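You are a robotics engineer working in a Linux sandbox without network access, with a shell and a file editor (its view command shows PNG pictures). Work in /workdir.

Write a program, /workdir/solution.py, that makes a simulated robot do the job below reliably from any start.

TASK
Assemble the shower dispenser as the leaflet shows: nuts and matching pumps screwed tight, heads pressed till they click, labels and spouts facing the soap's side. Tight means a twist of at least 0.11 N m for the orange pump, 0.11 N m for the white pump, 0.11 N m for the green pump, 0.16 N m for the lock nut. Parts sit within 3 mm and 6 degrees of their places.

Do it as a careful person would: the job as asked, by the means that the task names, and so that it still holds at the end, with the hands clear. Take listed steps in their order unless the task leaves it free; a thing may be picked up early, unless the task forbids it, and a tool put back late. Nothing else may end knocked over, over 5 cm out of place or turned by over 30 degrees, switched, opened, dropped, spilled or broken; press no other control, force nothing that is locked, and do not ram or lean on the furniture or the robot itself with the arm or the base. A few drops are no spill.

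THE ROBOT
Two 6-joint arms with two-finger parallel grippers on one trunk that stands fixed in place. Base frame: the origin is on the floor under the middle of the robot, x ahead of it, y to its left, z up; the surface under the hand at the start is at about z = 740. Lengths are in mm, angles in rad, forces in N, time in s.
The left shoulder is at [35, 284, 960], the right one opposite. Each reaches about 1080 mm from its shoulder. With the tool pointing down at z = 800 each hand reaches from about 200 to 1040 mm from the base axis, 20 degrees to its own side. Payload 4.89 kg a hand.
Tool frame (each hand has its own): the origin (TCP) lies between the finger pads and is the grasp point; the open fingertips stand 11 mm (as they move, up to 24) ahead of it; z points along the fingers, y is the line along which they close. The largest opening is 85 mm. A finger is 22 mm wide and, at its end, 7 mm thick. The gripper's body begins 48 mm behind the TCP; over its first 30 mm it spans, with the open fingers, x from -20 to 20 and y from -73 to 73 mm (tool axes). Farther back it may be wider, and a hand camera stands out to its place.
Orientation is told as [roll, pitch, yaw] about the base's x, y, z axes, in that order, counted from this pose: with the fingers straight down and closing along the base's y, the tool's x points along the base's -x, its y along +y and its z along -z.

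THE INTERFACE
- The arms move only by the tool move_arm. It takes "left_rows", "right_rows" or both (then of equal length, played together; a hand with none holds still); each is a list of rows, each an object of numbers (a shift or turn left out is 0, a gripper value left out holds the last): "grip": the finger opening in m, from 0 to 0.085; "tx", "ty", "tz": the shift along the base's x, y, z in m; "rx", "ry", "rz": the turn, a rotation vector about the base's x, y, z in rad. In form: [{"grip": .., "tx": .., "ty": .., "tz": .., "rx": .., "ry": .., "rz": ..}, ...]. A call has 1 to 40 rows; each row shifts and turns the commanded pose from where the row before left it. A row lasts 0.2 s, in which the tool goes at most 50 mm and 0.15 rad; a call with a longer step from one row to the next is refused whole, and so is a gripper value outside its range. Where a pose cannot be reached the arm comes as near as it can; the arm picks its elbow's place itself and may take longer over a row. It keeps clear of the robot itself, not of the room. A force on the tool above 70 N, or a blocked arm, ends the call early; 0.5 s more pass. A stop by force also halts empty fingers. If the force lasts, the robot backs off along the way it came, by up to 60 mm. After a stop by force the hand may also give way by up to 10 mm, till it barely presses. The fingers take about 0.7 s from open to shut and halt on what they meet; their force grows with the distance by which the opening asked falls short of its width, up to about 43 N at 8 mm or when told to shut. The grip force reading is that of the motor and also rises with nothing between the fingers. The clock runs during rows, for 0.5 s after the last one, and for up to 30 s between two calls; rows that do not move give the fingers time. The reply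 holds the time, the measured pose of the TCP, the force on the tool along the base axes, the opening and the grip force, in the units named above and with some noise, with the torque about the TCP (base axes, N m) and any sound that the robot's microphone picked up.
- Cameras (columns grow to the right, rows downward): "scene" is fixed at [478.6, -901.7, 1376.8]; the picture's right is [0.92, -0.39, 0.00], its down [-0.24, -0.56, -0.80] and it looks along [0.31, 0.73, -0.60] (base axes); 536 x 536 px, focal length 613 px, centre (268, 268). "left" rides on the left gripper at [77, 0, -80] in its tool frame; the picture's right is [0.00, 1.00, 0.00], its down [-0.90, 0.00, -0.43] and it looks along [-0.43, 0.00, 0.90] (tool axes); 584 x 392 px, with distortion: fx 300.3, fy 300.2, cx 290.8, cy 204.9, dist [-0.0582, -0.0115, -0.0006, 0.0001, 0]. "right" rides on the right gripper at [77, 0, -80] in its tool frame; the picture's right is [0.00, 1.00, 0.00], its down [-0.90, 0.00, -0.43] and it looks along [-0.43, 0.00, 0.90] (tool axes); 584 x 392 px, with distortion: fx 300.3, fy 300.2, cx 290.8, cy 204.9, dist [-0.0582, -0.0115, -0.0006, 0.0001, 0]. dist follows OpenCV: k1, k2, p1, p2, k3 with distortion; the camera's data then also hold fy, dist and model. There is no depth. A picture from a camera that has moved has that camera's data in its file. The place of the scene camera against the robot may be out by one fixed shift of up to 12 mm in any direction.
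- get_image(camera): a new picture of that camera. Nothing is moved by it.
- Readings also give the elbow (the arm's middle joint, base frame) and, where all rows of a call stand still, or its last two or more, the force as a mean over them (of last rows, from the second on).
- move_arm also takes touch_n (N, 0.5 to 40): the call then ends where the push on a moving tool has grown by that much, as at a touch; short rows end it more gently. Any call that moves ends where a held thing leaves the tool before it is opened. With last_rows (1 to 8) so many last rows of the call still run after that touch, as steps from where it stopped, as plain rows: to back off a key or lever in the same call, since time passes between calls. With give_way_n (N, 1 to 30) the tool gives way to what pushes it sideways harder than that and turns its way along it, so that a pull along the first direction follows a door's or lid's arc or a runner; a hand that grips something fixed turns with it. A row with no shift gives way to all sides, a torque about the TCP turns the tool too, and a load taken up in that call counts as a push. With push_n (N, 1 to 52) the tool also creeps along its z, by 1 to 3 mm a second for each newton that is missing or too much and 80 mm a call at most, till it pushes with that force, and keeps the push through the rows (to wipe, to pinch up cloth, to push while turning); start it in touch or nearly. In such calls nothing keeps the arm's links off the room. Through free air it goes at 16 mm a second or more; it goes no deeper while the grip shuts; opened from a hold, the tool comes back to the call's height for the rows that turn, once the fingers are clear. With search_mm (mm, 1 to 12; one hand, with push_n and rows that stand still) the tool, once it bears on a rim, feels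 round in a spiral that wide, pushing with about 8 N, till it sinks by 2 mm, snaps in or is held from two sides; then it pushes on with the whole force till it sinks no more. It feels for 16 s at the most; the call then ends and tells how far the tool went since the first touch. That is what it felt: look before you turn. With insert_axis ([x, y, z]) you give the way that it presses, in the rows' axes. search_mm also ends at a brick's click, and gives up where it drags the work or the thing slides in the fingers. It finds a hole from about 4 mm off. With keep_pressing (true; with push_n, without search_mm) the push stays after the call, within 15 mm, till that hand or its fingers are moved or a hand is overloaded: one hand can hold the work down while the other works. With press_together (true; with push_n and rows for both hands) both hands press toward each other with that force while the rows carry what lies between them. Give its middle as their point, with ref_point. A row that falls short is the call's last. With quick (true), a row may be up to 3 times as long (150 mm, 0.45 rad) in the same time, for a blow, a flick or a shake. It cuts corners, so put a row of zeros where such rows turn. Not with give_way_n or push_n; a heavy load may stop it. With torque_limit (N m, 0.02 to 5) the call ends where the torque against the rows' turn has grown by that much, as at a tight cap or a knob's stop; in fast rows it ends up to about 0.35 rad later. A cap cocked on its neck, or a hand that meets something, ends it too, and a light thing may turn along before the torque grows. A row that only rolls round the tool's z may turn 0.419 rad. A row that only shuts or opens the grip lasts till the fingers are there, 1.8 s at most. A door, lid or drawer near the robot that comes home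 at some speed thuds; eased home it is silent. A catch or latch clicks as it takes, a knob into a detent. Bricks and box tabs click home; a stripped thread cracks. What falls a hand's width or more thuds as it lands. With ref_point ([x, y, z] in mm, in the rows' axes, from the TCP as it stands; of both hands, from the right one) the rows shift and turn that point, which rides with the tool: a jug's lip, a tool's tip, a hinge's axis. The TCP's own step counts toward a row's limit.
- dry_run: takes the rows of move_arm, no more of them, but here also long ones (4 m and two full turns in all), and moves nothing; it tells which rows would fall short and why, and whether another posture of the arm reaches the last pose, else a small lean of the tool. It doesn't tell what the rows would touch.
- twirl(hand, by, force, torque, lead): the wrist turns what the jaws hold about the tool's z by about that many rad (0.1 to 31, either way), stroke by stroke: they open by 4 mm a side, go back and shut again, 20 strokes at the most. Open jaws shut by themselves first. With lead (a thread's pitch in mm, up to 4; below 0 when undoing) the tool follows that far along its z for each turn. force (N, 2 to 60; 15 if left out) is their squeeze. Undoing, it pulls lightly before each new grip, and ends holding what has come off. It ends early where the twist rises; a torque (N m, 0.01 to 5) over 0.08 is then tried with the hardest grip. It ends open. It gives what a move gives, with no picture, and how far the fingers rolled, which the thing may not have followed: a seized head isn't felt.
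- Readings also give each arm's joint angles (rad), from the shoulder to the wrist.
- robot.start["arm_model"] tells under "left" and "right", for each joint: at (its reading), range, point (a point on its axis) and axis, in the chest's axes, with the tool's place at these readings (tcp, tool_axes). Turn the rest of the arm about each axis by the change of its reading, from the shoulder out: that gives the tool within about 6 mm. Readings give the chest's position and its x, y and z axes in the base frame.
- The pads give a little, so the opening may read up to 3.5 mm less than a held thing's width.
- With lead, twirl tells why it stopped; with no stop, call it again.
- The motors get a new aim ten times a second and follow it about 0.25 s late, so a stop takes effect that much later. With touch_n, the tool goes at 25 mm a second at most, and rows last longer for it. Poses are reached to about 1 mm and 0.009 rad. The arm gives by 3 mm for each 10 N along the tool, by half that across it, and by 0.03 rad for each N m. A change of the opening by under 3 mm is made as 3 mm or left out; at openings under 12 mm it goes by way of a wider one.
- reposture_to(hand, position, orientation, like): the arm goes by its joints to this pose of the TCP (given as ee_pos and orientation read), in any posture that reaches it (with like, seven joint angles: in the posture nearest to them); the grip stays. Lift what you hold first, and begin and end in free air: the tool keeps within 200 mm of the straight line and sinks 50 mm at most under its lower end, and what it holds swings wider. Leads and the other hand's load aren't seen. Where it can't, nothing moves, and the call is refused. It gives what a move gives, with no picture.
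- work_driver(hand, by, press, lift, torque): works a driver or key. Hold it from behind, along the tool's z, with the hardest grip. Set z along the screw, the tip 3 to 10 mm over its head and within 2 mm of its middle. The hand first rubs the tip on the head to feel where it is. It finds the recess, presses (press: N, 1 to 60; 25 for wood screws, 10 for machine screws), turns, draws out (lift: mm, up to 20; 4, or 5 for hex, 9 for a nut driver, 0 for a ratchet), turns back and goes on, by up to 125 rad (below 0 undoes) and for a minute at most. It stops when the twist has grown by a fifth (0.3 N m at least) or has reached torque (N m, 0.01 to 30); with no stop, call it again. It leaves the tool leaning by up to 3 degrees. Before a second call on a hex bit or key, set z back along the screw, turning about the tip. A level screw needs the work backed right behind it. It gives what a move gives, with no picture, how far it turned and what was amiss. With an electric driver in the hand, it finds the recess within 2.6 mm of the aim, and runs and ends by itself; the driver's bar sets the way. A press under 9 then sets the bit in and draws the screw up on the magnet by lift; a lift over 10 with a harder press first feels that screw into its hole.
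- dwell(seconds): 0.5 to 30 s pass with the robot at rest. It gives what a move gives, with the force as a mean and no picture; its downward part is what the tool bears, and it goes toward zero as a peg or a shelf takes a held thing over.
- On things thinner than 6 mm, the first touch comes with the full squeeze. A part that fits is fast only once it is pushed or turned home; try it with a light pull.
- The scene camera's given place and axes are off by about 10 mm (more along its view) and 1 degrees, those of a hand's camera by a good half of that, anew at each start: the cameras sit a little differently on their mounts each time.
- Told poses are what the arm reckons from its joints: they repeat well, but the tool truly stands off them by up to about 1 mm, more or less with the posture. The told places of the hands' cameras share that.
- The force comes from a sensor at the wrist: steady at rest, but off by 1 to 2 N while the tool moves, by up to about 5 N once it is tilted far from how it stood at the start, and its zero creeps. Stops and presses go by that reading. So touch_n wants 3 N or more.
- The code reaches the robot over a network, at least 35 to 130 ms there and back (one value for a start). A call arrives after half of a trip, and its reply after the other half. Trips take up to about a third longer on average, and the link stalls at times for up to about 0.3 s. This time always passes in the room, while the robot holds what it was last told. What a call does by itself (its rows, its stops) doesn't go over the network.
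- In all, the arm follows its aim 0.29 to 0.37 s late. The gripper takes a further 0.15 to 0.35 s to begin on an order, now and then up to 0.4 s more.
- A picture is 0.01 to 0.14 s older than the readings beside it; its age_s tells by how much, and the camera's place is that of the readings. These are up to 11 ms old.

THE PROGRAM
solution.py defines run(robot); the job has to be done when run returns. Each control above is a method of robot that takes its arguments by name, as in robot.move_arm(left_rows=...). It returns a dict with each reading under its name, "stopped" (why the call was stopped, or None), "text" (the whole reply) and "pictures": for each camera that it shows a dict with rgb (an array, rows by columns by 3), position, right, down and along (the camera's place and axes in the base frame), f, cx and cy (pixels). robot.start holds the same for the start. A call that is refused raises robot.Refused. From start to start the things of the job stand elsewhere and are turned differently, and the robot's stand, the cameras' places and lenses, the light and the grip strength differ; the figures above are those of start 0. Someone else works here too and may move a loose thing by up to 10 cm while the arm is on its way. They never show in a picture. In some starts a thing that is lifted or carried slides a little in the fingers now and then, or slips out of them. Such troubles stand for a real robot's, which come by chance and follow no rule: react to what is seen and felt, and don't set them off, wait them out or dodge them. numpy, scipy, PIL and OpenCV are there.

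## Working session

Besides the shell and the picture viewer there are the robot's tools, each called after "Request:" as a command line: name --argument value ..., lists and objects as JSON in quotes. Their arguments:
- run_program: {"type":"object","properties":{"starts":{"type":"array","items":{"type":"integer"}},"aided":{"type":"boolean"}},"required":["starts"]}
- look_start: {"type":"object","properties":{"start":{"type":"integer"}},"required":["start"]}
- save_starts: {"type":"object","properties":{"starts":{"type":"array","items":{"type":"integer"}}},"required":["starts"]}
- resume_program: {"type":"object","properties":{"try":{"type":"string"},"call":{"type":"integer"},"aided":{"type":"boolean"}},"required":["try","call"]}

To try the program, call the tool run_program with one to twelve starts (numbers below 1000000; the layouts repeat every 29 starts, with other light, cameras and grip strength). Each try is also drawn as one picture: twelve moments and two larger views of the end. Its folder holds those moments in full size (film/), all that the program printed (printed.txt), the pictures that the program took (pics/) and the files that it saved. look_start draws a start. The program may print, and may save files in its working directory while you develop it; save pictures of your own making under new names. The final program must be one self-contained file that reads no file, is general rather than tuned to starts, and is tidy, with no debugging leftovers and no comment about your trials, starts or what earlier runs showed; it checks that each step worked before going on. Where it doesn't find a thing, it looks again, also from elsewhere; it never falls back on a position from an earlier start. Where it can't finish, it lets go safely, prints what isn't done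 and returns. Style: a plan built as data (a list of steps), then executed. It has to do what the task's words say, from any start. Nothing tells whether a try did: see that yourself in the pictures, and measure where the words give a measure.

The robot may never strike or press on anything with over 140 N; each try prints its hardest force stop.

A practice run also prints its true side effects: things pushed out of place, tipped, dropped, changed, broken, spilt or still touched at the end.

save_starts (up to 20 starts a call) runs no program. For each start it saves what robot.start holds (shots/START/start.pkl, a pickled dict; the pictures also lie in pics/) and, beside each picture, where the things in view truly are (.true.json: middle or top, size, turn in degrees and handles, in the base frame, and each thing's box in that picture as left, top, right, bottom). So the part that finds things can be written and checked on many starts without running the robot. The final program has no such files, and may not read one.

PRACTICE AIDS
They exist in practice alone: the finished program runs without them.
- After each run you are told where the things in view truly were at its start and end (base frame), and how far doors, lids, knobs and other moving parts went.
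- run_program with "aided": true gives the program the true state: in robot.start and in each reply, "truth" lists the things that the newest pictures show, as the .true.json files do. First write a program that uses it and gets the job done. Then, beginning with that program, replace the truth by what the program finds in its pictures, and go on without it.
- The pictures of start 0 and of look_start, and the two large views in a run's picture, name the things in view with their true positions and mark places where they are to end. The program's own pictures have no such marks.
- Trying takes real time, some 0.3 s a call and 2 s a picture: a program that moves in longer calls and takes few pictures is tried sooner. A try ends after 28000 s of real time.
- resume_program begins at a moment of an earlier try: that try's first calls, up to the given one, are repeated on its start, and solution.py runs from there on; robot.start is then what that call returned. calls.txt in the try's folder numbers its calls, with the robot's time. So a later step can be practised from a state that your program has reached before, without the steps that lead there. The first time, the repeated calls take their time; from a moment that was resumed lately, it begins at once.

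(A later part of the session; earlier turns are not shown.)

```bash
cd /workdir && ls -la . src dev runs && wc -l src/*.py dev/*.py && cat mk.sh && cat src/a_geom.py src/b_kin.py src/c_solid.py
```

```text
.:
total 100
drwxr-xr-x  9 agent agent  4096 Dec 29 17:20 .
drwxr-xr-x 22 root  root   4096 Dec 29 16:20 ..
drwxr-xr-x  2 agent agent  4096 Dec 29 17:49 __pycache__
drwxr-xr-x  2 agent agent  4096 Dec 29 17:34 dev
-rwxr-xr-x  1 agent agent    91 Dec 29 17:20 mk.sh
drwxr-xr-x  2 agent agent  4096 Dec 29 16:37 pics
drwxr-xr-x 17 agent agent  4096 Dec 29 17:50 runs
drwxr-xr-x 31 agent agent  4096 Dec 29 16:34 shots
-rw-r--r--  1 agent agent 55716 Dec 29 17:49 solution.py
drwxr-xr-x  2 agent agent  4096 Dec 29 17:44 src
drwxr-xr-x  3 agent agent  4096 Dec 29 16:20 start0
-rw-r--r--  1 agent agent   864 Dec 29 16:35 tab.py

dev:
total 32328
drwxr-xr-x 2 agent agent     4096 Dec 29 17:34 .
drwxr-xr-x 9 agent agent     4096 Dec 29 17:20 ..
-rw-r--r-- 1 agent agent     2920 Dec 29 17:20 aided.py
-rw-r--r-- 1 agent agent     3171 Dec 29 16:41 ba0.py
-rw-r--r-- 1 agent agent     3033 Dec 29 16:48 ba1.py
-rw-r--r-- 1 agent agent     1777 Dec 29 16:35 base0.py
-rw-r--r-- 1 agent agent 17183482 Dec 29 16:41 cal005.pkl
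-rw-r--r-- 1 agent agent     1165 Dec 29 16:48 cal007.pkl
-rw-r--r-- 1 agent agent      986 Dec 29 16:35 cam.py
-rw-r--r-- 1 agent agent     1399 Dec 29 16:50 common.py
-rw-r--r-- 1 agent agent     1165 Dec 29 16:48 fing.py
-rw-r--r-- 1 agent agent     1134 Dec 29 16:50 fing2.py
-rw-r--r-- 1 agent agent     3348 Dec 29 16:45 gather.py
-rw-r--r-- 1 agent agent      492 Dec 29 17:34 lib.py
-rw-r--r-- 1 agent agent     2732 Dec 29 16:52 meas.py
-rw-r--r-- 1 agent agent      916 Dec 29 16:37 mont.py
-rw-r--r-- 1 agent agent      754 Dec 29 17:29 ortho.py
-rw-r--r-- 1 agent agent  1082795 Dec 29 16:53 ov_bar.pkl
-rw-r--r-- 1 agent agent  2288138 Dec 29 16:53 ov_bottle.pkl
-rw-r--r-- 1 agent agent  2542106 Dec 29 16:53 ov_dish.pkl
-rw-r--r-- 1 agent agent   739320 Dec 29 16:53 ov_head.pkl
-rw-r--r-- 1 agent agent  1441284 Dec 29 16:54 ov_holder.pkl
-rw-r--r-- 1 agent agent   500614 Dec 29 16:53 ov_nut.pkl
-rw-r--r-- 1 agent agent  1748280 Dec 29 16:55 ov_pump.pkl
-rw-r--r-- 1 agent agent  3284606 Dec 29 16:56 ov_rack.pkl
-rw-r--r-- 1 agent agent  2157194 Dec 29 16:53 ov_soap.pkl
-rw-r--r-- 1 agent agent      831 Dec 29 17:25 show.py
-rw-r--r-- 1 agent agent      837 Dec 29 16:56 t1.txt
-rw-r--r-- 1 agent agent      616 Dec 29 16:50 tcal.py
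-rw-r--r-- 1 agent agent      665 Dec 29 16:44 tkin.py
-rw-r--r-- 1 agent agent     1941 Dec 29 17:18 tplan.py
-rw-r--r-- 1 agent agent      974 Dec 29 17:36 truth.py
-rw-r--r-- 1 agent agent     1138 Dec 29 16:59 tsph.py
-rw-r--r-- 1 agent agent     6154 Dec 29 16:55 tune.py
-rw-r--r-- 1 agent agent     4517 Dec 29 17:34 tunelib.py
-rw-r--r-- 1 agent agent      706 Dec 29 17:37 x1.py
-rw-r--r-- 1 agent agent      598 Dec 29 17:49 x2.py

runs:
total 68
drwxr-xr-x 17 agent agent 4096 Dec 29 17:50 .
drwxr-xr-x  9 agent agent 4096 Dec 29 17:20 ..
drwxr-xr-x  3 agent agent 4096 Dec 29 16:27 002_start1
drwxr-xr-x  4 agent agent 4096 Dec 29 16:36 004_start0
drwxr-xr-x  4 agent agent 4096 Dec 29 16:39 005_start0
drwxr-xr-x  4 agent agent 4096 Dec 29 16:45 006_start29
drwxr-xr-x  4 agent agent 4096 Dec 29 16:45 006_start30
drwxr-xr-x  4 agent agent 4096 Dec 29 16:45 006_start31
drwxr-xr-x  4 agent agent 4096 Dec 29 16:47 007_start29
drwxr-xr-x  4 agent agent 4096 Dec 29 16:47 007_start30
drwxr-xr-x  4 agent agent 4096 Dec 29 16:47 007_start31
drwxr-xr-x  4 agent agent 4096 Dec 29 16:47 007_start36
drwxr-xr-x  4 agent agent 4096 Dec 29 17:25 008_start0
drwxr-xr-x  4 agent agent 4096 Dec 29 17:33 009_start0
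drwxr-xr-x  4 agent agent 4096 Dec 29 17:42 010_start0
drwxr-xr-x  4 agent agent 4096 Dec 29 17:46 011_start0
drwxr-xr-x  4 agent agent 4096 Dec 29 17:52 012_start0

src:
total 80
drwxr-xr-x 2 agent agent 4096 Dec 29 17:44 .
drwxr-xr-x 9 agent agent 4096 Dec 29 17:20 ..
-rw-r--r-- 1 agent agent 2538 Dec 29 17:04 a_geom.py
-rw-r--r-- 1 agent agent 5300 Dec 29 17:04 b_kin.py
-rw-r--r-- 1 agent agent 4122 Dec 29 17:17 c_solid.py
-rw-r--r-- 1 agent agent 3312 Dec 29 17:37 d_parts.py
-rw-r--r-- 1 agent agent 9788 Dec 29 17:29 e_view.py
-rw-r--r-- 1 agent agent 4414 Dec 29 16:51 f_calib.py
-rw-r--r-- 1 agent agent 4032 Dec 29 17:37 g_world.py
-rw-r--r-- 1 agent agent 5129 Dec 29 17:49 h_hand.py
-rw-r--r-- 1 agent agent 5856 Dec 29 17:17 i_plan.py
-rw-r--r-- 1 agent agent 6733 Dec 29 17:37 k_job.py
   91 src/a_geom.py
   98 src/b_kin.py
   87 src/c_solid.py
   54 src/d_parts.py
  196 src/e_view.py
   79 src/f_calib.py
  101 src/g_world.py
  112 src/h_hand.py
  114 src/i_plan.py
  150 src/k_job.py
   52 dev/aided.py
   61 dev/ba0.py
   64 dev/ba1.py
   38 dev/base0.py
   20 dev/cam.py
   25 dev/common.py
   24 dev/fing.py
   18 dev/fing2.py
   64 dev/gather.py
    7 dev/lib.py
   43 dev/meas.py
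   19 dev/mont.py
   10 dev/ortho.py
   13 dev/show.py
    8 dev/tcal.py
    9 dev/tkin.py
   20 dev/tplan.py
   14 dev/truth.py
   17 dev/tsph.py
   89 dev/tune.py
   75 dev/tunelib.py
   14 dev/x1.py
    8 dev/x2.py
 1794 total
#!/bin/bash
cd /workdir; cat src/*.py "$@" > solution.py; python -m py_compile solution.py
"""Assembles the shower dispenser of the leaflet with two arms and their hand cameras.

Lengths are in mm, angles in rad, forces in N. A pose is a 4 x 4 matrix in the base frame.
"""
import itertools
from dataclasses import dataclass, field

import cv2
import numpy as np
from scipy import ndimage
from scipy.optimize import least_squares
from scipy.spatial import ConvexHull
from scipy.spatial.transform import Rotation

HANDS = ("left", "right")
TABLE = 740.0
OPEN = 85.0
UP = np.array([0.0, 0.0, 1.0])


class Failed(Exception):
    """A step did not work."""


# ---------------------------------------------------------------- poses

def shift(x=0.0, y=0.0, z=0.0):
    pose = np.eye(4)
    pose[:3, 3] = x, y, z
    return pose


def turn(x=0.0, y=0.0, z=0.0):
    """The pose that turns by the rotation vector (x, y, z)."""
    pose = np.eye(4)
    pose[:3, :3] = cv2.Rodrigues(np.array([x, y, z], float))[0]
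    return pose


def inverse(pose):
    result = np.eye(4)
    result[:3, :3] = pose[:3, :3].T
    result[:3, 3] = -pose[:3, :3].T @ pose[:3, 3]
    return result


def carry(pose, points):
    return np.asarray(points, float) @ pose[:3, :3].T + pose[:3, 3]


def carry_spheres(poses, spheres):
    """The spheres (x, y, z, radius) at each of these poses."""
    poses = np.asarray(poses).reshape(-1, 4, 4)
    centres = spheres[:, :3] @ poses[:, :3, :3].transpose(0, 2, 1) + poses[:, None, :3, 3]
    return np.concatenate([centres, np.broadcast_to(spheres[:, 3:], (*centres.shape[:2], 1))], 2)


def rotation_between(start, end):
    return Rotation.from_matrix(end[:3, :3] @ start[:3, :3].T).as_rotvec()


def distance(a, b):
    return float(np.linalg.norm(a[:3, 3] - b[:3, 3]))


def yaw_of(pose):
    return float(np.arctan2(pose[1, 0], pose[0, 0]))


def wrap(angle):
    return (angle + np.pi) % (2 * np.pi) - np.pi


def unit(vectors):
    vectors = np.asarray(vectors, float)
    return vectors / np.maximum(np.linalg.norm(vectors, axis=-1, keepdims=True), 1e-9)


def line(start, end, step=20.0, angle=0.1):
    """Poses along the straight line from start (left out) to end."""
    move, spin = end[:3, 3] - start[:3, 3], rotation_between(start, end)
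    count = max(1, int(np.ceil(max(np.linalg.norm(move) / step, np.linalg.norm(spin) / angle))))
    poses = []
    for share in np.arange(1, count + 1) / count:
        pose = turn(*spin * share) @ start
        pose[:3, 3] = start[:3, 3] + move * share
        poses.append(pose)
    return poses


DOWN = turn(y=np.pi)  # the tool at orientation [0, 0, 0]


# ---------------------------------------------------------------- the arms' kinematics

class Kinematics:
    """One arm with its elbow up. Its joints: heading, shoulder, elbow, pitch, swing, roll."""

    def __init__(self, model, chest):
        points = np.array(model["point"]) + chest
        lateral = unit(model["axis"][1])
        self.base = points[0]
        self.offset = (points[5] - points[0]) @ lateral
        self.upper_offset = (points[1] - points[0]) @ lateral
        self.fore_offset = (points[3] - points[0]) @ lateral
        self.upper = np.linalg.norm(np.cross(points[3] - points[1], lateral))
        self.fore = np.linalg.norm(np.cross(points[4] - points[3], lateral))
        wrist = np.array(model["axis"][5])
        self.link = abs((points[6] - points[5]) @ wrist)
        self.hand = np.linalg.norm(np.cross(np.array(model["tcp"]) + chest - points[5], wrist))
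        self.roll_limit = model["range"][6][1] - 0.08

    def joints(self, poses):
        """Joint angles for a stack of tool poses, and which poses are well within reach."""
        poses = np.asarray(poses).reshape(-1, 4, 4)
        along = poses[:, :3, 2]
        wrist = poses[:, :3, 3] - self.hand * along - self.base
        radius = np.sqrt(np.maximum(wrist[:, 0] ** 2 + wrist[:, 1] ** 2 - self.offset ** 2, 1.0))
        heading = np.arctan2(wrist[:, 1], wrist[:, 0]) - np.arctan2(self.offset, radius)
        forward, lateral = self._plane(heading)
        link = unit(np.cross(along, lateral))
        pitch = np.arctan2(link[:, 2], (link * forward).sum(1))
        swing = np.arcsin(np.clip((along * lateral).sum(1), -1, 1))
        out, up = radius - self.link * np.cos(pitch), wrist[:, 2] - self.link * np.sin(pitch)
        cosine = (out ** 2 + up ** 2 - self.upper ** 2 - self.fore ** 2) / (2 * self.upper * self.fore)
        elbow = np.arccos(np.clip(cosine, -1, 1))
        shoulder = np.arctan2(out, up) - np.arctan2(self.fore * np.sin(elbow),
                                                    self.upper + self.fore * np.cos(elbow))
        roll = np.arctan2((poses[:, :3, 1] * link).sum(1), -(poses[:, :3, 0] * link).sum(1))
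        fine = ((elbow > 0.22) & (elbow < 2.65) & (abs(swing) < 1.15) & (abs(roll) < self.roll_limit)
                & (pitch > -1.0) & (pitch < 1.5))
        return np.stack([heading, shoulder, elbow, pitch, swing, roll], 1), fine

    def poses(self, joints):
        return self._chain(joints)[0]

    def within_reach(self, pose):
        """The pose, drawn toward the arm's base as far as it takes."""
        inward = unit((self.base - pose[:3, 3]) * (1, 1, 0))
        tries = [shift(*inward * step) @ pose for step in range(0, 200, 4)]
        return tries[self.joints(tries)[1].argmax()]

    def sweep(self, start, end):
        """Poses from start (left out) to end, a row apart, along which all joints turn evenly."""
        ends = self.joints([start, end])[0]
        path = self.poses(np.linspace(*ends, 41))
        moves = np.linalg.norm(np.diff(path[:, :3, 3], axis=0), axis=1)
        turns = [np.linalg.norm(rotation_between(a, b)) for a, b in zip(path, path[1:])]
        count = int(np.ceil(40 * max(moves.max() / 40, max(turns) / 0.135)))
        return list(self.poses(np.linspace(*ends, max(count, 1) + 1))[1:-1]) + [end]

    def bulk(self, joints):
        """Spheres that cover the arm from shoulder to flange: centres per posture, and radii."""
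        _, ends = self._chain(joints)
        centres, radii = [], []
        for start, end, radius, count in ends:
            for share in np.linspace(0, 1, count):
                centres.append(start + (end - start) * share)
                radii.append(radius)
        return np.stack(centres, 1), np.array(radii)

    @staticmethod
    def _plane(heading):
        cos, sin, zero = np.cos(heading), np.sin(heading), np.zeros_like(heading)
        return np.stack([cos, sin, zero], 1), np.stack([-sin, cos, zero], 1)

    def _chain(self, joints):
        heading, shoulder, elbow, pitch, swing, roll = np.asarray(joints).reshape(-1, 6).T
        forward, lateral = self._plane(heading)

        def sloped(angle):
            return forward * np.sin(angle)[:, None] + UP * np.cos(angle)[:, None]

        knee = self.base + self.upper * sloped(shoulder)
        tip = knee + self.fore * sloped(shoulder + elbow)
        link = sloped(np.pi / 2 - pitch)
        wrist = tip + self.offset * lateral + self.link * link
        along = np.cross(lateral, link) * np.cos(swing)[:, None] + lateral * np.sin(swing)[:, None]
        side = np.cross(link, along)
        poses = np.tile(np.eye(4), (len(heading), 1, 1))
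        poses[:, :3, 1] = side * np.cos(roll)[:, None] + link * np.sin(roll)[:, None]
        poses[:, :3, 2] = along
        poses[:, :3, 0] = np.cross(poses[:, :3, 1], along)
        poses[:, :3, 3] = wrist + self.hand * along
        inward = np.sign(self.offset) * lateral
        upper, fore, outer = (lateral * o for o in (self.upper_offset, self.fore_offset, self.offset))
        return poses, [(self.base + upper, knee + upper, 62, 7), (knee + fore, tip + fore, 48, 8),
                       (tip + fore - 25 * inward, tip + outer, 46, 4),
                       (tip + outer - 25 * link, wrist, 46, 4), (wrist - 25 * along, wrist + 100 * along, 45, 5)]


# ---------------------------------------------------------------- shapes

FAR = 25.0  # larger gaps are all alike


def outline(length, width, corner, z, x=0.0, y=0.0):
    """A closed rectangle with round corners, level at height z."""
    points = []
    for quarter, (sx, sy) in enumerate(((1, 1), (-1, 1), (-1, -1), (1, -1))):
        for angle in (quarter + np.linspace(0, 1, 7 if corner else 1)) * np.pi / 2:
            points.append((x + sx * (length / 2 - corner) + corner * np.cos(angle),
                           y + sy * (width / 2 - corner) + corner * np.sin(angle), z))
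    return np.array(points + points[:1])


def ring(diameter, z, x=0.0, y=0.0):
    return outline(diameter, diameter, diameter / 2, z, x, y)


class Solid:
    """An upright block with round corners and, by `edge`, a rounded top and bottom."""

    def __init__(self, length, width, bottom, top, corner=0.0, edge=0.0, x=0.0, y=0.0, colour=None, traced=True):
        self.middle = np.array([x, y, (bottom + top) / 2])
        self.half = np.array([length, width, top - bottom]) / 2
        self.corner, self.colour, self.traced = corner, colour, traced
        layers = []
        for angle in np.linspace(0, np.pi / 2, 4 if edge else 1):
            inset, rise = edge * (1 - np.cos(angle)), edge * (1 - np.sin(angle))
            for z in (bottom + rise, top - rise):
                layers.append(outline(length - 2 * inset, width - 2 * inset, max(corner - inset, 0), z, x, y))
        self.points = np.unique(np.vstack(layers).round(4), axis=0)
        self.faces = np.unique(ConvexHull(self.points).equations.round(3), axis=0)

    def gap(self, points):
        """The signed distance of points, given in the solid's frame."""
        def outside(a, b):
            return np.hypot(a.clip(0), b.clip(0)) + np.maximum(a, b).clip(max=0)

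        x, y, z = np.moveaxis(abs(points - self.middle) - self.half, -1, 0)
        return outside(outside(x + self.corner, y + self.corner) - self.corner, z)

    def hides(self, eye, points):
        """Which points lie behind or inside this solid as seen from the eye."""
        rays = points - eye
        radius = np.linalg.norm(self.half)
        near = np.flatnonzero(np.linalg.norm(np.cross(unit(rays), self.middle - eye), axis=1) < radius)
        hidden = np.zeros(len(points), bool)
        if len(near):
            speed = rays[near] @ self.faces[:, :3].T
            speed[abs(speed) < 1e-9] = 1e-9
            time = -(self.faces[:, :3] @ eye + self.faces[:, 3] + 0.35) / speed
            enter = np.where(speed < 0, time, 0).max(1)
            hidden[near] = enter < np.where(speed > 0, time, 1).min(1).clip(max=1)
        return hidden


def cylinder(diameter, bottom, top, **more):
    return Solid(diameter, diameter, bottom, top, corner=diameter / 2, **more)


class Shape:
    """Solids, and the curves on them that show as edges besides their outlines."""

    def __init__(self, solids, curves=()):
        self.solids, self.curves = solids, curves
        points = np.vstack([solid.points for solid in solids])
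        self.low, self.high = points.min(0), points.max(0)
        self.middle = (self.low + self.high) / 2
        grids = [np.stack(np.meshgrid(*[np.linspace(m - h, m + h, int(h / 7) + 2) for m, h in zip(s.middle, s.half)]),
                          -1).reshape(-1, 3) for s in solids]
        self.spheres = np.pad(np.vstack(grids), ((0, 0), (0, 1)))

    def gaps(self, pose, spheres):
        """How far each sphere is from the shape at this pose; FAR where it is nowhere near."""
        gaps = np.full(len(spheres), FAR)
        corners = carry(pose, list(itertools.product(*zip(self.low, self.high))))
        near = np.arange(len(spheres))
        for axis in (1, 0, 2):
            at, reach = spheres[near, axis], spheres[near, 3] + FAR
            near = near[(at > corners[:, axis].min() - reach) & (at < corners[:, axis].max() + reach)]
        if len(near):
            local = carry(inverse(pose), spheres[near, :3])
            gaps[near] = np.min([solid.gap(local) for solid in self.solids], 0) - spheres[near, 3]
        return gaps
```

```bash
cd /workdir && cat src/d_parts.py src/e_view.py src/f_calib.py
```

```text
# The rack's frame: x along the pockets, the tray toward -y, the origin on the table under the middle pocket.
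PITCH, POST, FLOOR, TRAY = 72.0, 126.0, 6.0, -66.0
SHOULDER, BOTTLE_TOP, STUD_TOP, BAR_THICKNESS = 100.0, 126.0, 125.3, 5.0
COLLAR, TUBE_END, STEM_TOP = 14.3, -69.0, 28.0


def rack_shape():
    solids = [Solid(280, 66, 0, 5.5, y=2.4, colour="steel", traced=False),
              Solid(99.7, 69, 0, 5.5, y=-65.1, colour="steel", traced=False),
              Solid(280, 1.8, 5.5, 65.6, y=34.7, traced=False)]
    rim = [(140, 33.8), (140, -30.6), (49.8, -30.6), (49.8, -99.6), (0, -99.6)]
    lip = [(12, 28.1), (38.5, 28.1), (38.5, -28.1), (12, -28.1), (12, -31.1), (41.5, -31.1), (41.5, 31.1), (12, 31.1)]
    curves = [outline(280, 1.8, 0, 65.6, y=34.7), outline(200.4, 56.4, 0, 21.1)]
    for side in (-1, 1):
        solids += [cylinder(11.5, 5.5, 106.5, x=side * POST), cylinder(5.8, 106.5, STUD_TOP, x=side * POST),
                   Solid(200.4, 3, 5.5, 21.1, y=side * 26.7, traced=False),
                   Solid(3, 62.2, 5.5, 12.1, x=side * 40, y=TRAY, traced=False)]
        curves += [np.array([(side * 140, 33.8, 65.6)] + [(side * x, y, 5.5) for x, y in rim]),
                   np.array([(side * x, TRAY + y, 12.1) for x, y in lip + lip[:1]]),
                   outline(15.6, 50.4, 0, 21.1, side * PITCH / 2)]
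    for x in (-PITCH, 0, PITCH):
        curves.append(outline(50.4, 50.4, 0, 21.1, x))
        solids += [Solid(3, 50.4, 5.5, 21.1, x=x + side * 26.7, traced=False) for side in (-1, 1)]
    return Shape(solids, curves)


def bottle_shape(colour):
    """The label is on the face toward -y."""
    return Shape([Solid(47.2, 47.2, 0, SHOULDER, corner=4.5, edge=3, colour=colour),
                  cylinder(22, SHOULDER, BOTTLE_TOP, colour=colour)], [ring(16.5, BOTTLE_TOP), ring(22, BOTTLE_TOP)])


def pump_shape(colour):
    """The origin is the middle of the collar, the stem points along z."""
    return Shape([cylinder(2 * COLLAR, -10.5, 10.5, edge=1, colour=colour), cylinder(13.3, 10.5, 19, colour=colour),
                  cylinder(7.3, 19, STEM_TOP, edge=1, colour=colour), cylinder(10, -25.3, -10.5, colour="white"),
                  cylinder(5, TUBE_END, -25.3, colour="white")])


RACK = rack_shape()
BAR = Shape([Solid(279.5, 39.6, 0, BAR_THICKNESS, corner=8, colour="black")],
            [ring(25.3, BAR_THICKNESS, x) for x in (-PITCH, 0, PITCH)]
            + [ring(7.8, BAR_THICKNESS, x) for x in (-POST, POST)])
BAR_REST = Shape([Solid(85, 14, 0, 12)] + [Solid(11, 60, 0, 12, x=x) for x in (-37, 37)])
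NUT = Shape([cylinder(23.5, 0, 14, colour="steel", traced=False)], [ring(22.8, 14), ring(6, 14)])
HEAD = Shape([cylinder(23.8, 11, 20.8, edge=1.5, colour="black"), cylinder(16.5, 0, 11, colour="black"),
              Solid(6.8, 21.6, 13.2, 20, corner=1, edge=1, y=-18.8, colour="black")])  # the spout points to -y
DISH = Shape([Solid(74.2, 53.6, 3, 16, corner=8, colour="teal"), Solid(70, 50, 0, 3, corner=6, traced=False)],
             [outline(69, 48.5, 5.5, 16)])
SOAP = Shape([Solid(60.8, 39.2, 0, 21.5, corner=5.8, edge=4, colour="pink")])
HOLDER = Shape([Solid(189.5, 46.5, 69, 74, corner=6), Solid(189.5, 69.5, 0, 6.5, corner=2)]
               + [Solid(7.5, 46.5, 6.5, 69, x=x) for x in (-90, 90)], [ring(14, 74, x) for x in (-60, 0, 60)])


# ---------------------------------------------------------------- pictures

EDGE_WEIGHT = 0.3  # neighbouring edge points err alike, so each counts for less than one


def fingertip(opening):
    """How far the fingertips stand ahead of the TCP at this opening."""
    return np.sqrt(57.5 ** 2 - (opening / 2 - 5.5) ** 2) - 33.0


def finger_hulls(opening):
    """Convex pieces of both fingers in the tool frame."""
    inner, tip = opening / 2, fingertip(opening)
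    pieces = [[(11, inner, tip), (11, inner + 7, tip), (11, inner, tip - 38), (11, inner + 7, tip - 38)],
              [(8, inner + 7, tip - 3), (8, inner + 14, tip - 14), (8, inner + 7, tip - 40), (8, inner + 18, tip - 40)],
              [(20, inner + 2, tip - 40), (20, inner + 18, tip - 35), (20, 76, -46), (20, 76, -80), (20, 10, -80)]]
    return [np.array([(sx * x, sy * y, z) for x, y, z in piece for sx in (1, -1)])
            for piece in pieces for sy in (1, -1)]


class View:
    """A picture from a hand camera. `mount` corrects the camera's told place on the hand."""

    def __init__(self, picture, tool, opening, mount):
        self.rgb = picture["rgb"]
        self.smooth = cv2.GaussianBlur(self.rgb.astype(np.float32), (0, 0), 0.7)
        self.size = np.array(self.rgb.shape[1::-1])
        self.focal = np.array([picture["f"], picture.get("fy", picture["f"])])
        self.centre = np.array([picture["cx"], picture["cy"]]) - 0.5
        self.lens = np.array(picture.get("dist", np.zeros(5)), float)
        self.told = shift(*picture["position"])
        axes = np.stack([picture[axis] for axis in ("right", "down", "along")], 1)
        self.told[:3, :3] = Rotation.from_matrix(axes).as_matrix()
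        self.tool, self.opening = tool, opening
        self.remount(mount)

    def remount(self, mount):
        self.pose = self.told @ mount
        self.eye = self.pose[:3, 3]
        fingers = np.zeros(self.rgb.shape[:2], np.uint8)
        for hull in finger_hulls(self.opening):
            dense = (hull[:, None] + (hull[None] - hull[:, None]) * np.linspace(0, 1, 9)[:, None, None, None])
            pixels = self.project(carry(self.tool, dense.reshape(-1, 3)))
            cv2.fillConvexPoly(fingers, cv2.convexHull(pixels.round().astype(np.int32)), 1)
        self.free = cv2.dilate(fingers, np.ones((7, 7), np.uint8)) == 0
        self.free[[0, 1, -2, -1]] = self.free[:, [0, 1, -2, -1]] = False

    def project(self, points, pose=None):
        pose = self.pose if pose is None else pose
        local = (points - pose[:3, 3]) @ pose[:3, :3]
        flat = local[..., :2] / np.maximum(local[..., 2:], 1.0)
        x, y = np.moveaxis(flat / np.maximum(np.linalg.norm(flat, axis=-1, keepdims=True) / 1.6, 1), -1, 0)
        k1, k2, p1, p2, k3 = self.lens
        square = x * x + y * y
        gain = 1 + square * (k1 + square * (k2 + square * k3))
        bent = np.stack([x * gain + 2 * p1 * x * y + p2 * (square + 2 * x * x),
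                         y * gain + 2 * p2 * x * y + p1 * (square + 2 * y * y)], -1)
        return bent * self.focal + self.centre

    def rays(self, pixels):
        """Directions through these pixels in the camera's frame."""
        bent = ((np.asarray(pixels, float) - self.centre) / self.focal).reshape(-1, 1, 2)
        flat = cv2.undistortPoints(bent, np.eye(3), self.lens).reshape(-1, 2)
        return np.c_[flat, np.ones(len(flat))]

    def index(self, pixels):
        """Rows and columns of these pixels; those outside fall on the border, which is never free."""
        whole = np.clip(pixels.round().astype(int), 0, self.size - 1)
        return whole[..., 1], whole[..., 0]

    def contrast(self, pixels, normals, offsets, image=None):
        """How sharply the colour changes along each normal, at these offsets from each pixel."""
        image = self.smooth if image is None else image
        along = pixels[:, None] + normals[:, None] * offsets[None, :, None]
        tangents = normals[:, None, ::-1] * (1, -1)
        change = 0
        for side, sign in itertools.product((-1, 0, 1), (-1, 1)):
            at = (along + side * tangents + sign * 0.7 * normals[:, None]).astype(np.float32)
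            change = change + sign * cv2.remap(image, at, None, cv2.INTER_CUBIC, borderMode=cv2.BORDER_REPLICATE)
        return np.linalg.norm(change, axis=-1) / 4.2


def trace(view, shape, pose, spacing=3.0):
    """Points along the edges that the shape would show, and the edges' directions there."""
    curves = [carry(pose, curve) for curve in shape.curves]
    for solid in shape.solids:
        if solid.traced:
            points = carry(pose, solid.points)
            local = (points - view.eye) @ view.pose[:3, :3]
            flat = local[:, :2] / np.maximum(local[:, 2:], 1.0)
            order = cv2.convexHull(flat.astype(np.float32), returnPoints=False).ravel()
            curves.append(points[np.r_[order, order[0]]])
    points, directions = [], []
    for curve in curves:
        steps = np.diff(curve, axis=0)
        rays = unit(curve - view.eye)
        run = np.r_[0, np.cumsum(np.linalg.norm(np.diff(rays, axis=0), axis=1) * view.focal[0] + 1e-9)]
        stations = np.arange(spacing / 2, run[-1], spacing)
        piece = np.searchsorted(run, stations) - 1
        points.append(curve[piece] + steps[piece] * ((stations - run[piece]) / np.diff(run)[piece])[:, None])
        directions.append(unit(steps[piece]))
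    return np.vstack(points), np.vstack(directions)


def in_sight(view, points, bodies):
    """Which points are in the picture and hidden neither by the fingers nor by these (shape, pose) pairs."""
    seen = view.free[view.index(view.project(points))]
    for shape, pose in bodies:
        back = inverse(pose)
        eye, local = carry(back, view.eye), carry(back, points)
        for solid in shape.solids:
            seen[seen] = ~solid.hides(eye, local[seen])
    return seen


def normals_of(view, points, directions):
    tangents = unit(view.project(points + 0.2 * directions) - view.project(points - 0.2 * directions))
    return tangents[:, ::-1] * (1, -1)


def peaks_of(contrast, offsets):
    """Places and weights of the local maxima in each row; the weight is 0 elsewhere."""
    before, here, after = contrast[:, :-2], contrast[:, 1:-1], contrast[:, 2:]
    peak = (here >= before) & (here > after) & (here > 3.0)
    bend = np.minimum(before - 2 * here + after, -1e-6)
    places = offsets[1:-1] + np.clip((before - after) / (2 * bend), -0.5, 0.5) * (offsets[1] - offsets[0])
    return places, peak * here / (here + 12.0)


def best_step(slope, places, weights, offsets, so_far, search):
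    """The change of pose that brings most edge points onto peaks, and the share of points that it brings there.

    `slope` tells by how many pixels each point moves for each part of the change.
    """
    rows, starts = np.arange(len(slope)), np.zeros((1, slope.shape[1]))

    def pulls(step, width):
        return weights * np.exp(-0.5 * ((places - (slope @ step)[:, None]) / width) ** 2)

    def refined(step):
        for width in (1.3, 1.0, 1.0, 0.8, 0.7, 0.7):
            pull = pulls(step, width)
            best = pull.argmax(1)
            weighted = slope * pull[rows, best][:, None] * EDGE_WEIGHT
            step = np.linalg.solve(weighted.T @ slope + np.eye(len(step)), weighted.T @ places[rows, best] - so_far)
        return step

    if search:
        profile = ndimage.gaussian_filter1d(ndimage.maximum_filter1d(weights, 3), 1.5, mode="constant")
        tries = np.vstack([starts, np.random.default_rng(0).normal(size=(1500, slope.shape[1]))])
        some = rows[::len(rows) // 800 + 1]
        columns = ((tries @ slope[some].T - offsets[1]) * 2).round().astype(int).clip(0, profile.shape[1] - 1)
        starts = np.vstack([starts, tries[np.argsort(-profile[some, columns].sum(1))[:8]]])
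    step = max(map(refined, starts),
               key=lambda step: EDGE_WEIGHT * pulls(step, 0.7).max(1).sum() - ((so_far + step) ** 2).sum() / 2)
    return step, float((pulls(step, 1.0) > 0.6 * weights.clip(0.3)).any(1).mean())


def fit_edges(shape, pose, views, spread, others=(), frame=None):
    """Lays the shape's edges on those in the pictures.

    `spread` tells how far the pose may be off: three shifts and three turns about the axes of `frame`
    (the base's at the shape's origin if left out). Returns the pose and the share of edges that were found.
    """
    spread = np.array(spread, float)
    loose = np.flatnonzero(spread)
    frame = shift(*pose[:3, 3]) if frame is None else frame
    total = np.zeros(len(loose))
    start, share = pose, 0.0

    def moved(amounts):
        full = np.zeros(6)
        full[loose] = amounts * spread[loose]
        return frame @ shift(*full[:3]) @ turn(*full[3:]) @ inverse(frame)

    for reach, search in ((16, True), (4, False), (3, False)):
        offsets = np.arange(-reach, reach + 0.1, 0.5)
        slopes, contrasts = [], []
        for view in views:
            points, directions = trace(view, shape, pose)
            seen = in_sight(view, points, [(shape, pose), *others])
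            if seen.sum() < 6:
                continue
            points, directions = points[seen], directions[seen]
            pixels, normals = view.project(points), normals_of(view, points, directions)
            slopes.append(np.stack([((view.project(carry(moved(0.01 * e), points)) - pixels) * normals).sum(1) * 100
                                    for e in np.eye(len(loose))], 1))
            contrasts.append(view.contrast(pixels, normals, offsets))
        if not slopes:
            return pose, 0.0
        step, share = best_step(np.vstack(slopes), *peaks_of(np.vstack(contrasts), offsets), offsets, total, search)
        total += step
        pose = moved(total) @ start
    return pose, share


# ---------------------------------------------------------------- where a hand camera really sits

# Edges of an open finger that show against the room: both ends, y counted from the pad.
FINGER_EDGES = (((10, 1.5, 8.7), (10, 5.5, 8.7)), ((5, 0, 11), (-5, 0, 11)), ((-11, 0, 4), (-11, 0, -22)))


def matched_rays(views):
    """Features seen in two views: the views' numbers and the rays in each."""
    sift, matcher = cv2.SIFT_create(2000, contrastThreshold=0.015), cv2.BFMatcher()
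    found = []
    for view in views:
        mask = cv2.erode(view.free.astype(np.uint8), np.ones((25, 25), np.uint8))
        spots, descriptors = sift.detectAndCompute(cv2.cvtColor(view.rgb, cv2.COLOR_RGB2GRAY), mask)
        small = np.array([spot.size < 12 for spot in spots])
        found.append((view.rays(np.array([spot.pt for spot in spots])[small] - 0.25), descriptors[small]))
    pairs = []
    for i, j in itertools.combinations(range(len(views)), 2):
        back = [match.trainIdx for match in matcher.match(found[j][1], found[i][1])]
        for best, second in matcher.knnMatch(found[i][1], found[j][1], k=2):
            ray_a, ray_b = found[i][0][best.queryIdx], found[j][0][best.trainIdx]
            rides_along = np.linalg.norm(ray_a - ray_b) < 0.03
            if best.distance < 0.75 * second.distance and back[best.trainIdx] == best.queryIdx and not rides_along:
                pairs.append((i, j, ray_a, ray_b))
    return [np.array(column) for column in zip(*pairs)]


def finger_marks(views, camera):
    """Points on the fingers' edges, the pixels at which they show, and the edges' outward normals."""
    view, half = views[0], np.mean([v.opening for v in views]) / 2
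    backlit = np.sort([v.smooth for v in views], 0)[-3:].mean(0)
    edges = [carry(view.tool, (np.linspace(*ends, 9) + (0, half, 0)) * (1, side, 1))
             for ends in FINGER_EDGES for side in (1, -1)]
    points = np.vstack(edges)
    normals = normals_of(view, points, np.repeat([unit(edge[-1] - edge[0]) for edge in edges], 9, 0))
    pads = [carry(view.tool, (0, side * (half + 2), -5)) for _ in FINGER_EDGES for side in (1, -1)]
    normals *= np.sign(((view.project(points) - view.project(np.repeat(pads, 9, 0))) * normals).sum(1))[:, None]
    shifts = np.array(list(itertools.product(np.arange(-16, 16.1, 1.0), repeat=3)))
    pixels = view.project(points - shifts[:, None], camera)
    light = np.log(backlit.mean(2) + 10)
    step = light[view.index(pixels + 3 * normals)] - light[view.index(pixels - 3 * normals)]
    pixels = pixels[np.tanh(step).sum(1).argmax()]
    offsets = np.arange(-6, 6.1, 0.5)
    places, weights = peaks_of(view.contrast(pixels, normals, offsets, backlit), offsets)
    seen = np.median(places[np.arange(len(points)), weights.argmax(1)].reshape(-1, 9), 1)
    return points, pixels + normals * np.repeat(seen, 9)[:, None], normals


def calibrate(views):
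    """The mount's error, from features shared by these views and from where the open fingers show."""
    first, second, rays_a, rays_b = matched_rays(views)
    told = np.array([view.told for view in views])
    camera = views[0].tool @ np.mean([inverse(view.tool) @ view.told for view in views], 0)
    points, pixels, normals = finger_marks(views, camera)

    def mount(x):
        return shift(*x[:3]) @ turn(*x[3:] / 1000)

    def errors(x):
        """In pixels: how far matched rays miss each other, and how far the fingers are off."""
        poses = told @ mount(x)
        a, b = poses[first], poses[second]
        ray_a, ray_b = (np.einsum("nij,nj->ni", p[:, :3, :3], rays) for p, rays in ((a, rays_a), (b, rays_b)))
        base = b[:, :3, 3] - a[:, :3, 3]
        plane_a, plane_b = np.cross(base, ray_b), np.cross(base, ray_a)
        slope = sum((np.einsum("nij,ni->nj", p[:, :3, :2], plane) ** 2).sum(1)
                    for p, plane in ((a, plane_a), (b, plane_b)))
        return (views[0].focal[0] * (ray_a * plane_a).sum(1) / np.sqrt(slope + 1e-9),
                ((views[0].project(points, camera @ mount(x)) - pixels) * normals).sum(1))

    def weighted(x, weights):
        miss, off = errors(x)
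        return np.r_[weights * miss, 1.5 * off, x / 10]

    x = least_squares(weighted, np.zeros(6), args=(0.0,), method="lm").x
    for scale in (6, 4, 2, 1, 0.6, 0.4, 0.4):
        x = least_squares(weighted, x, args=(1 / (1 + (errors(x)[0] / scale) ** 2),), method="lm").x
    return mount(x)
```

```bash
cd /workdir && cat src/g_world.py src/h_hand.py
```

```text
# ---------------------------------------------------------------- the things of the job

@dataclass(eq=False)
class Grasp:
    pose: np.ndarray  # of the tool in the thing's frame
    width: float
    cost: float

    @property
    def wide(self):
        return min(self.width + 14, OPEN)

    @property
    def loose(self):
        return min(self.width + 8, OPEN)


def grasps(height, width, yaws, depths, tilts=range(-45, 46, 15), x=0.0):
    """Ways to close on a thing at this height, the fingertips reaching past it by one of the depths."""
    return [Grasp(shift(x=x, z=height) @ turn(z=np.radians(yaw)) @ turn(y=np.radians(tilt)) @ DOWN
                  @ shift(z=depth - fingertip(width)), width, 0.1 * rank)
            for yaw in yaws for tilt in tilts for rank, depth in enumerate(depths)]


@dataclass(eq=False)
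class Kind:
    name: str
    shape: Shape
    grasps: list = ()
    turns: int = 1  # how many turns about z leave it alike
    entry: float = 0.0  # from how far above its seat it is lowered
    mouth: float = 0.0  # how far above its seat the close fit begins
    drop: float = 0.0  # how far above its seat it may be let go
    lean: float = 1.4  # how far the tool may lean when it seats it
    rest: np.ndarray = field(default_factory=shift)  # how it lies on the table


TALLEST = 190.0
LYING = shift(z=COLLAR) @ turn(y=np.pi / 2)
COLOURS = ("orange", "white", "green")
KINDS = {kind.name: kind for kind in (
    Kind("rack", RACK),
    *(Kind(colour + " bottle", bottle_shape(colour), grasps(90, 47.4, range(0, 360, 90), (14, 9)), entry=75, mouth=16)
      for colour in COLOURS),
    Kind("bar", BAR, grasps(2.5, 39.6, (0, 180), (4.0,), range(-30, 31, 10)), 2, entry=42, mouth=26, drop=3, rest=shift(z=12)),
    Kind("bar rest", BAR_REST, turns=2),
    Kind("nut", NUT, grasps(7, 23.5, range(0, 360, 20), (4.5,)), 6, entry=30, mouth=15, lean=0.02),
    *(Kind(colour + " pump", pump_shape(colour), grasps(0, 2 * COLLAR, (0, 180), (10, 7), range(-75, 76, 15)), 24,
           entry=85, mouth=15, rest=LYING) for colour in COLOURS),
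    Kind("head", HEAD, grasps(15, 23.8, (45, 60, 75, 90, 105, 120, 135, 225, 240, 255, 270, 285, 300, 315), (8,)),
         entry=25, mouth=10, lean=0.02),
    Kind("dish", DISH, grasps(11, 74.2, (90, 270), (5, 3)) + grasps(11, 53.6, (0, 180), (5,)), 2, entry=25, mouth=7, drop=1.5),
    Kind("soap", SOAP, grasps(15, 60.8, (90, 270), (4,)) + grasps(15, 39.2, (0, 180), (4,)), 2, entry=30, mouth=14, drop=6),
    Kind("holder", HOLDER, turns=2))}


@dataclass(eq=False)
class Thing:
    kind: Kind
    pose: np.ndarray
    seat: np.ndarray = None  # its pose in the rack's frame, once it is mounted

    @property
    def middle(self):
        return carry(self.pose, self.kind.shape.middle)


class World:
    """What is known to lie on the table."""

    def __init__(self):
        self.things = []
        self.table = []  # points (x, y) that are known to be on the table
        self.wall = np.inf  # nothing of the robot goes beyond this x

    def named(self, name):
        return [thing for thing in self.things if thing.kind.name == name]

    def bodies(self, *skip):
        return [(thing.kind.shape, thing.pose) for thing in self.things if thing not in skip]

    def move_rack(self, pose):
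        self.named("rack")[0].pose = pose
        for thing in self.things:
            if thing.seat is not None:
                thing.pose = pose @ thing.seat

    def gaps(self, spheres, *skip):
        """For each set of spheres, the least distance from the things and the wall."""
        gaps = self.wall - spheres[..., 0] - spheres[..., 3]
        low = spheres[..., 2] - spheres[..., 3] < TABLE + TALLEST + FAR
        near = spheres[low]
        gaps[low] = np.min([gaps[low]] + [shape.gaps(pose, near) for shape, pose in self.bodies(*skip)], 0)
        return gaps.min(-1).clip(max=FAR)


def heights(spheres):
    """For each set of spheres, the least distance from the table."""
    return (spheres[..., 2] - spheres[..., 3]).min(-1) - TABLE


# ---------------------------------------------------------------- the hands

def gripper_spheres(opening):
    """Spheres (x, y, z, radius) in the tool frame that cover fingers, knuckles, body and camera."""
    inner, tip = opening / 2, fingertip(opening)
    half = [(x * (0.85 if z < 5 else 1), inner + 3.5, tip - z, 3.6)
            for x in (-7.5, -2.5, 2.5, 7.5) for z in (3.6, 8.5, 15, 22, 29, 36)]
    half += [(0, inner + 7, tip - 14, 7), (0, inner + 8, tip - 24, 8), (0, inner + 10, tip - 34, 10),
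             (0, inner + 14, tip - 46, 17), (0, 45 + inner / 4, -64, 23), (0, 26, -68, 23), (0, 44, -90, 25)]
    middle = [(0, 0, -69, 22), (0, 0, -105, 44), (0, 0, -135, 44), (-42, 0, -104, 27), (-42, 0, -128, 27),
              (85, 0, -92, 30), (58, 0, -112, 20)]
    return np.array(half + [(x, -y, z, r) for x, y, z, r in half] + middle)


class Link:
    """The robot, with the newest value of each of its readings."""

    def __init__(self, robot):
        self.robot, self.readings = robot, dict(robot.start)

    def call(self, control, **arguments):
        try:
            reply = getattr(self.robot, control)(**arguments)
        except self.robot.Refused as refusal:
            raise Failed(f"{control} was refused: {refusal}") from refusal
        self.readings.update(reply)
        return reply


class Hand:
    def __init__(self, link, name):
        self.link, self.name = link, name
        self.side = 1 if name == "left" else -1
        self.arm = Kinematics(link.readings["arm_model"][name], np.array(link.readings["chest position"]))
        self.mount = np.eye(4)
        self.aim = self.pose  # the commanded pose, from which rows count
        self.held = None  # the thing in the fingers
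        self.hold = None  # its pose in the tool frame
        self.shown = None  # that pose as the camera makes it out

    @property
    def pose(self):
        pose = shift(*self.link.readings[self.name + "_ee_pos"])
        angles = self.link.readings[self.name + "_orientation"]
        pose[:3, :3] = Rotation.from_euler("xyz", angles).as_matrix() @ DOWN[:3, :3]
        return pose

    @property
    def opening(self):
        return float(np.clip(self.link.readings[self.name + "_gripper_width"], 0, 86))

    @property
    def force(self):
        return np.array(self.link.readings[self.name + "_wrist_force"])

    def spheres(self, poses, opening):
        """Spheres that cover hand and arm at each of these poses, and which poses are within reach."""
        poses = np.asarray(poses).reshape(-1, 4, 4)
        joints, fine = self.arm.joints(poses)
        centres, radii = self.arm.bulk(joints)
        arm = np.concatenate([centres, np.broadcast_to(radii[:, None] + 8, (*centres.shape[:2], 1))], 2)
        return np.concatenate([carry_spheres(poses, gripper_spheres(opening)), arm], 1), fine

    def rows(self, rows, **options):
        """Plays these rows and returns the last reply, which tells if they were stopped."""
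        for first in range(0, len(rows), 40):
            reply = self.link.call("move_arm", **{self.name + "_rows": rows[first:first + 40]}, **options)
            if reply["stopped"]:
                break
        astray = distance(self.aim, self.pose) > 3 or np.linalg.norm(rotation_between(self.aim, self.pose)) > 0.03
        if reply["stopped"] or astray:
            self.aim = self.pose
        return reply

    def follow(self, poses, grip=None, rest=0, **options):
        """Goes through these poses, a row each, and stays for `rest` rows."""
        rows = []
        for pose in poses:
            step = np.r_[(pose - self.aim)[:3, 3] / 1000, rotation_between(self.aim, pose)]
            rows.append(dict(zip(("tx", "ty", "tz", "rx", "ry", "rz"), step.tolist())))
            self.aim = pose
        rows += [{"tz": 0.0}] * rest
        if grip is not None:
            rows[0] = {**rows[0], "grip": grip / 1000}
        return self.rows(rows, **options)

    def settle(self, goal, along=UP, about=UP):
        """Goes to a goal nearby with care.

        The arm makes no very small steps, so it stops a little off in the direction of its last motion.
        Hence it comes along a line and turns about an axis in which that does no harm.
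        """
        away = turn(*0.04 * about) @ goal
        away[:3, 3] = goal[:3, 3] + 5 * along
        for _ in range(3):
            self.follow(line(self.aim, away, 15) + [away, goal], rest=2)
            off, askew = (self.pose - goal)[:3, 3], rotation_between(goal, self.pose)
            off, askew = off - along * (off @ along), askew - about * (askew @ about)
            note("  settle", off.round(2), (askew * 1000).round(1))
            if np.linalg.norm(off) < 0.3 and np.linalg.norm(askew) < 0.0025:
                break
            self.aim = turn(*askew) @ goal
            self.aim[:3, 3] = goal[:3, 3] + off

    def grip(self, opening):
        return self.rows([{"grip": min(opening, OPEN) / 1000}])

    def look(self):
        picture = self.link.call("get_image", camera=self.name)["pictures"][self.name]
        return View(picture, self.pose, self.opening, self.mount)
```

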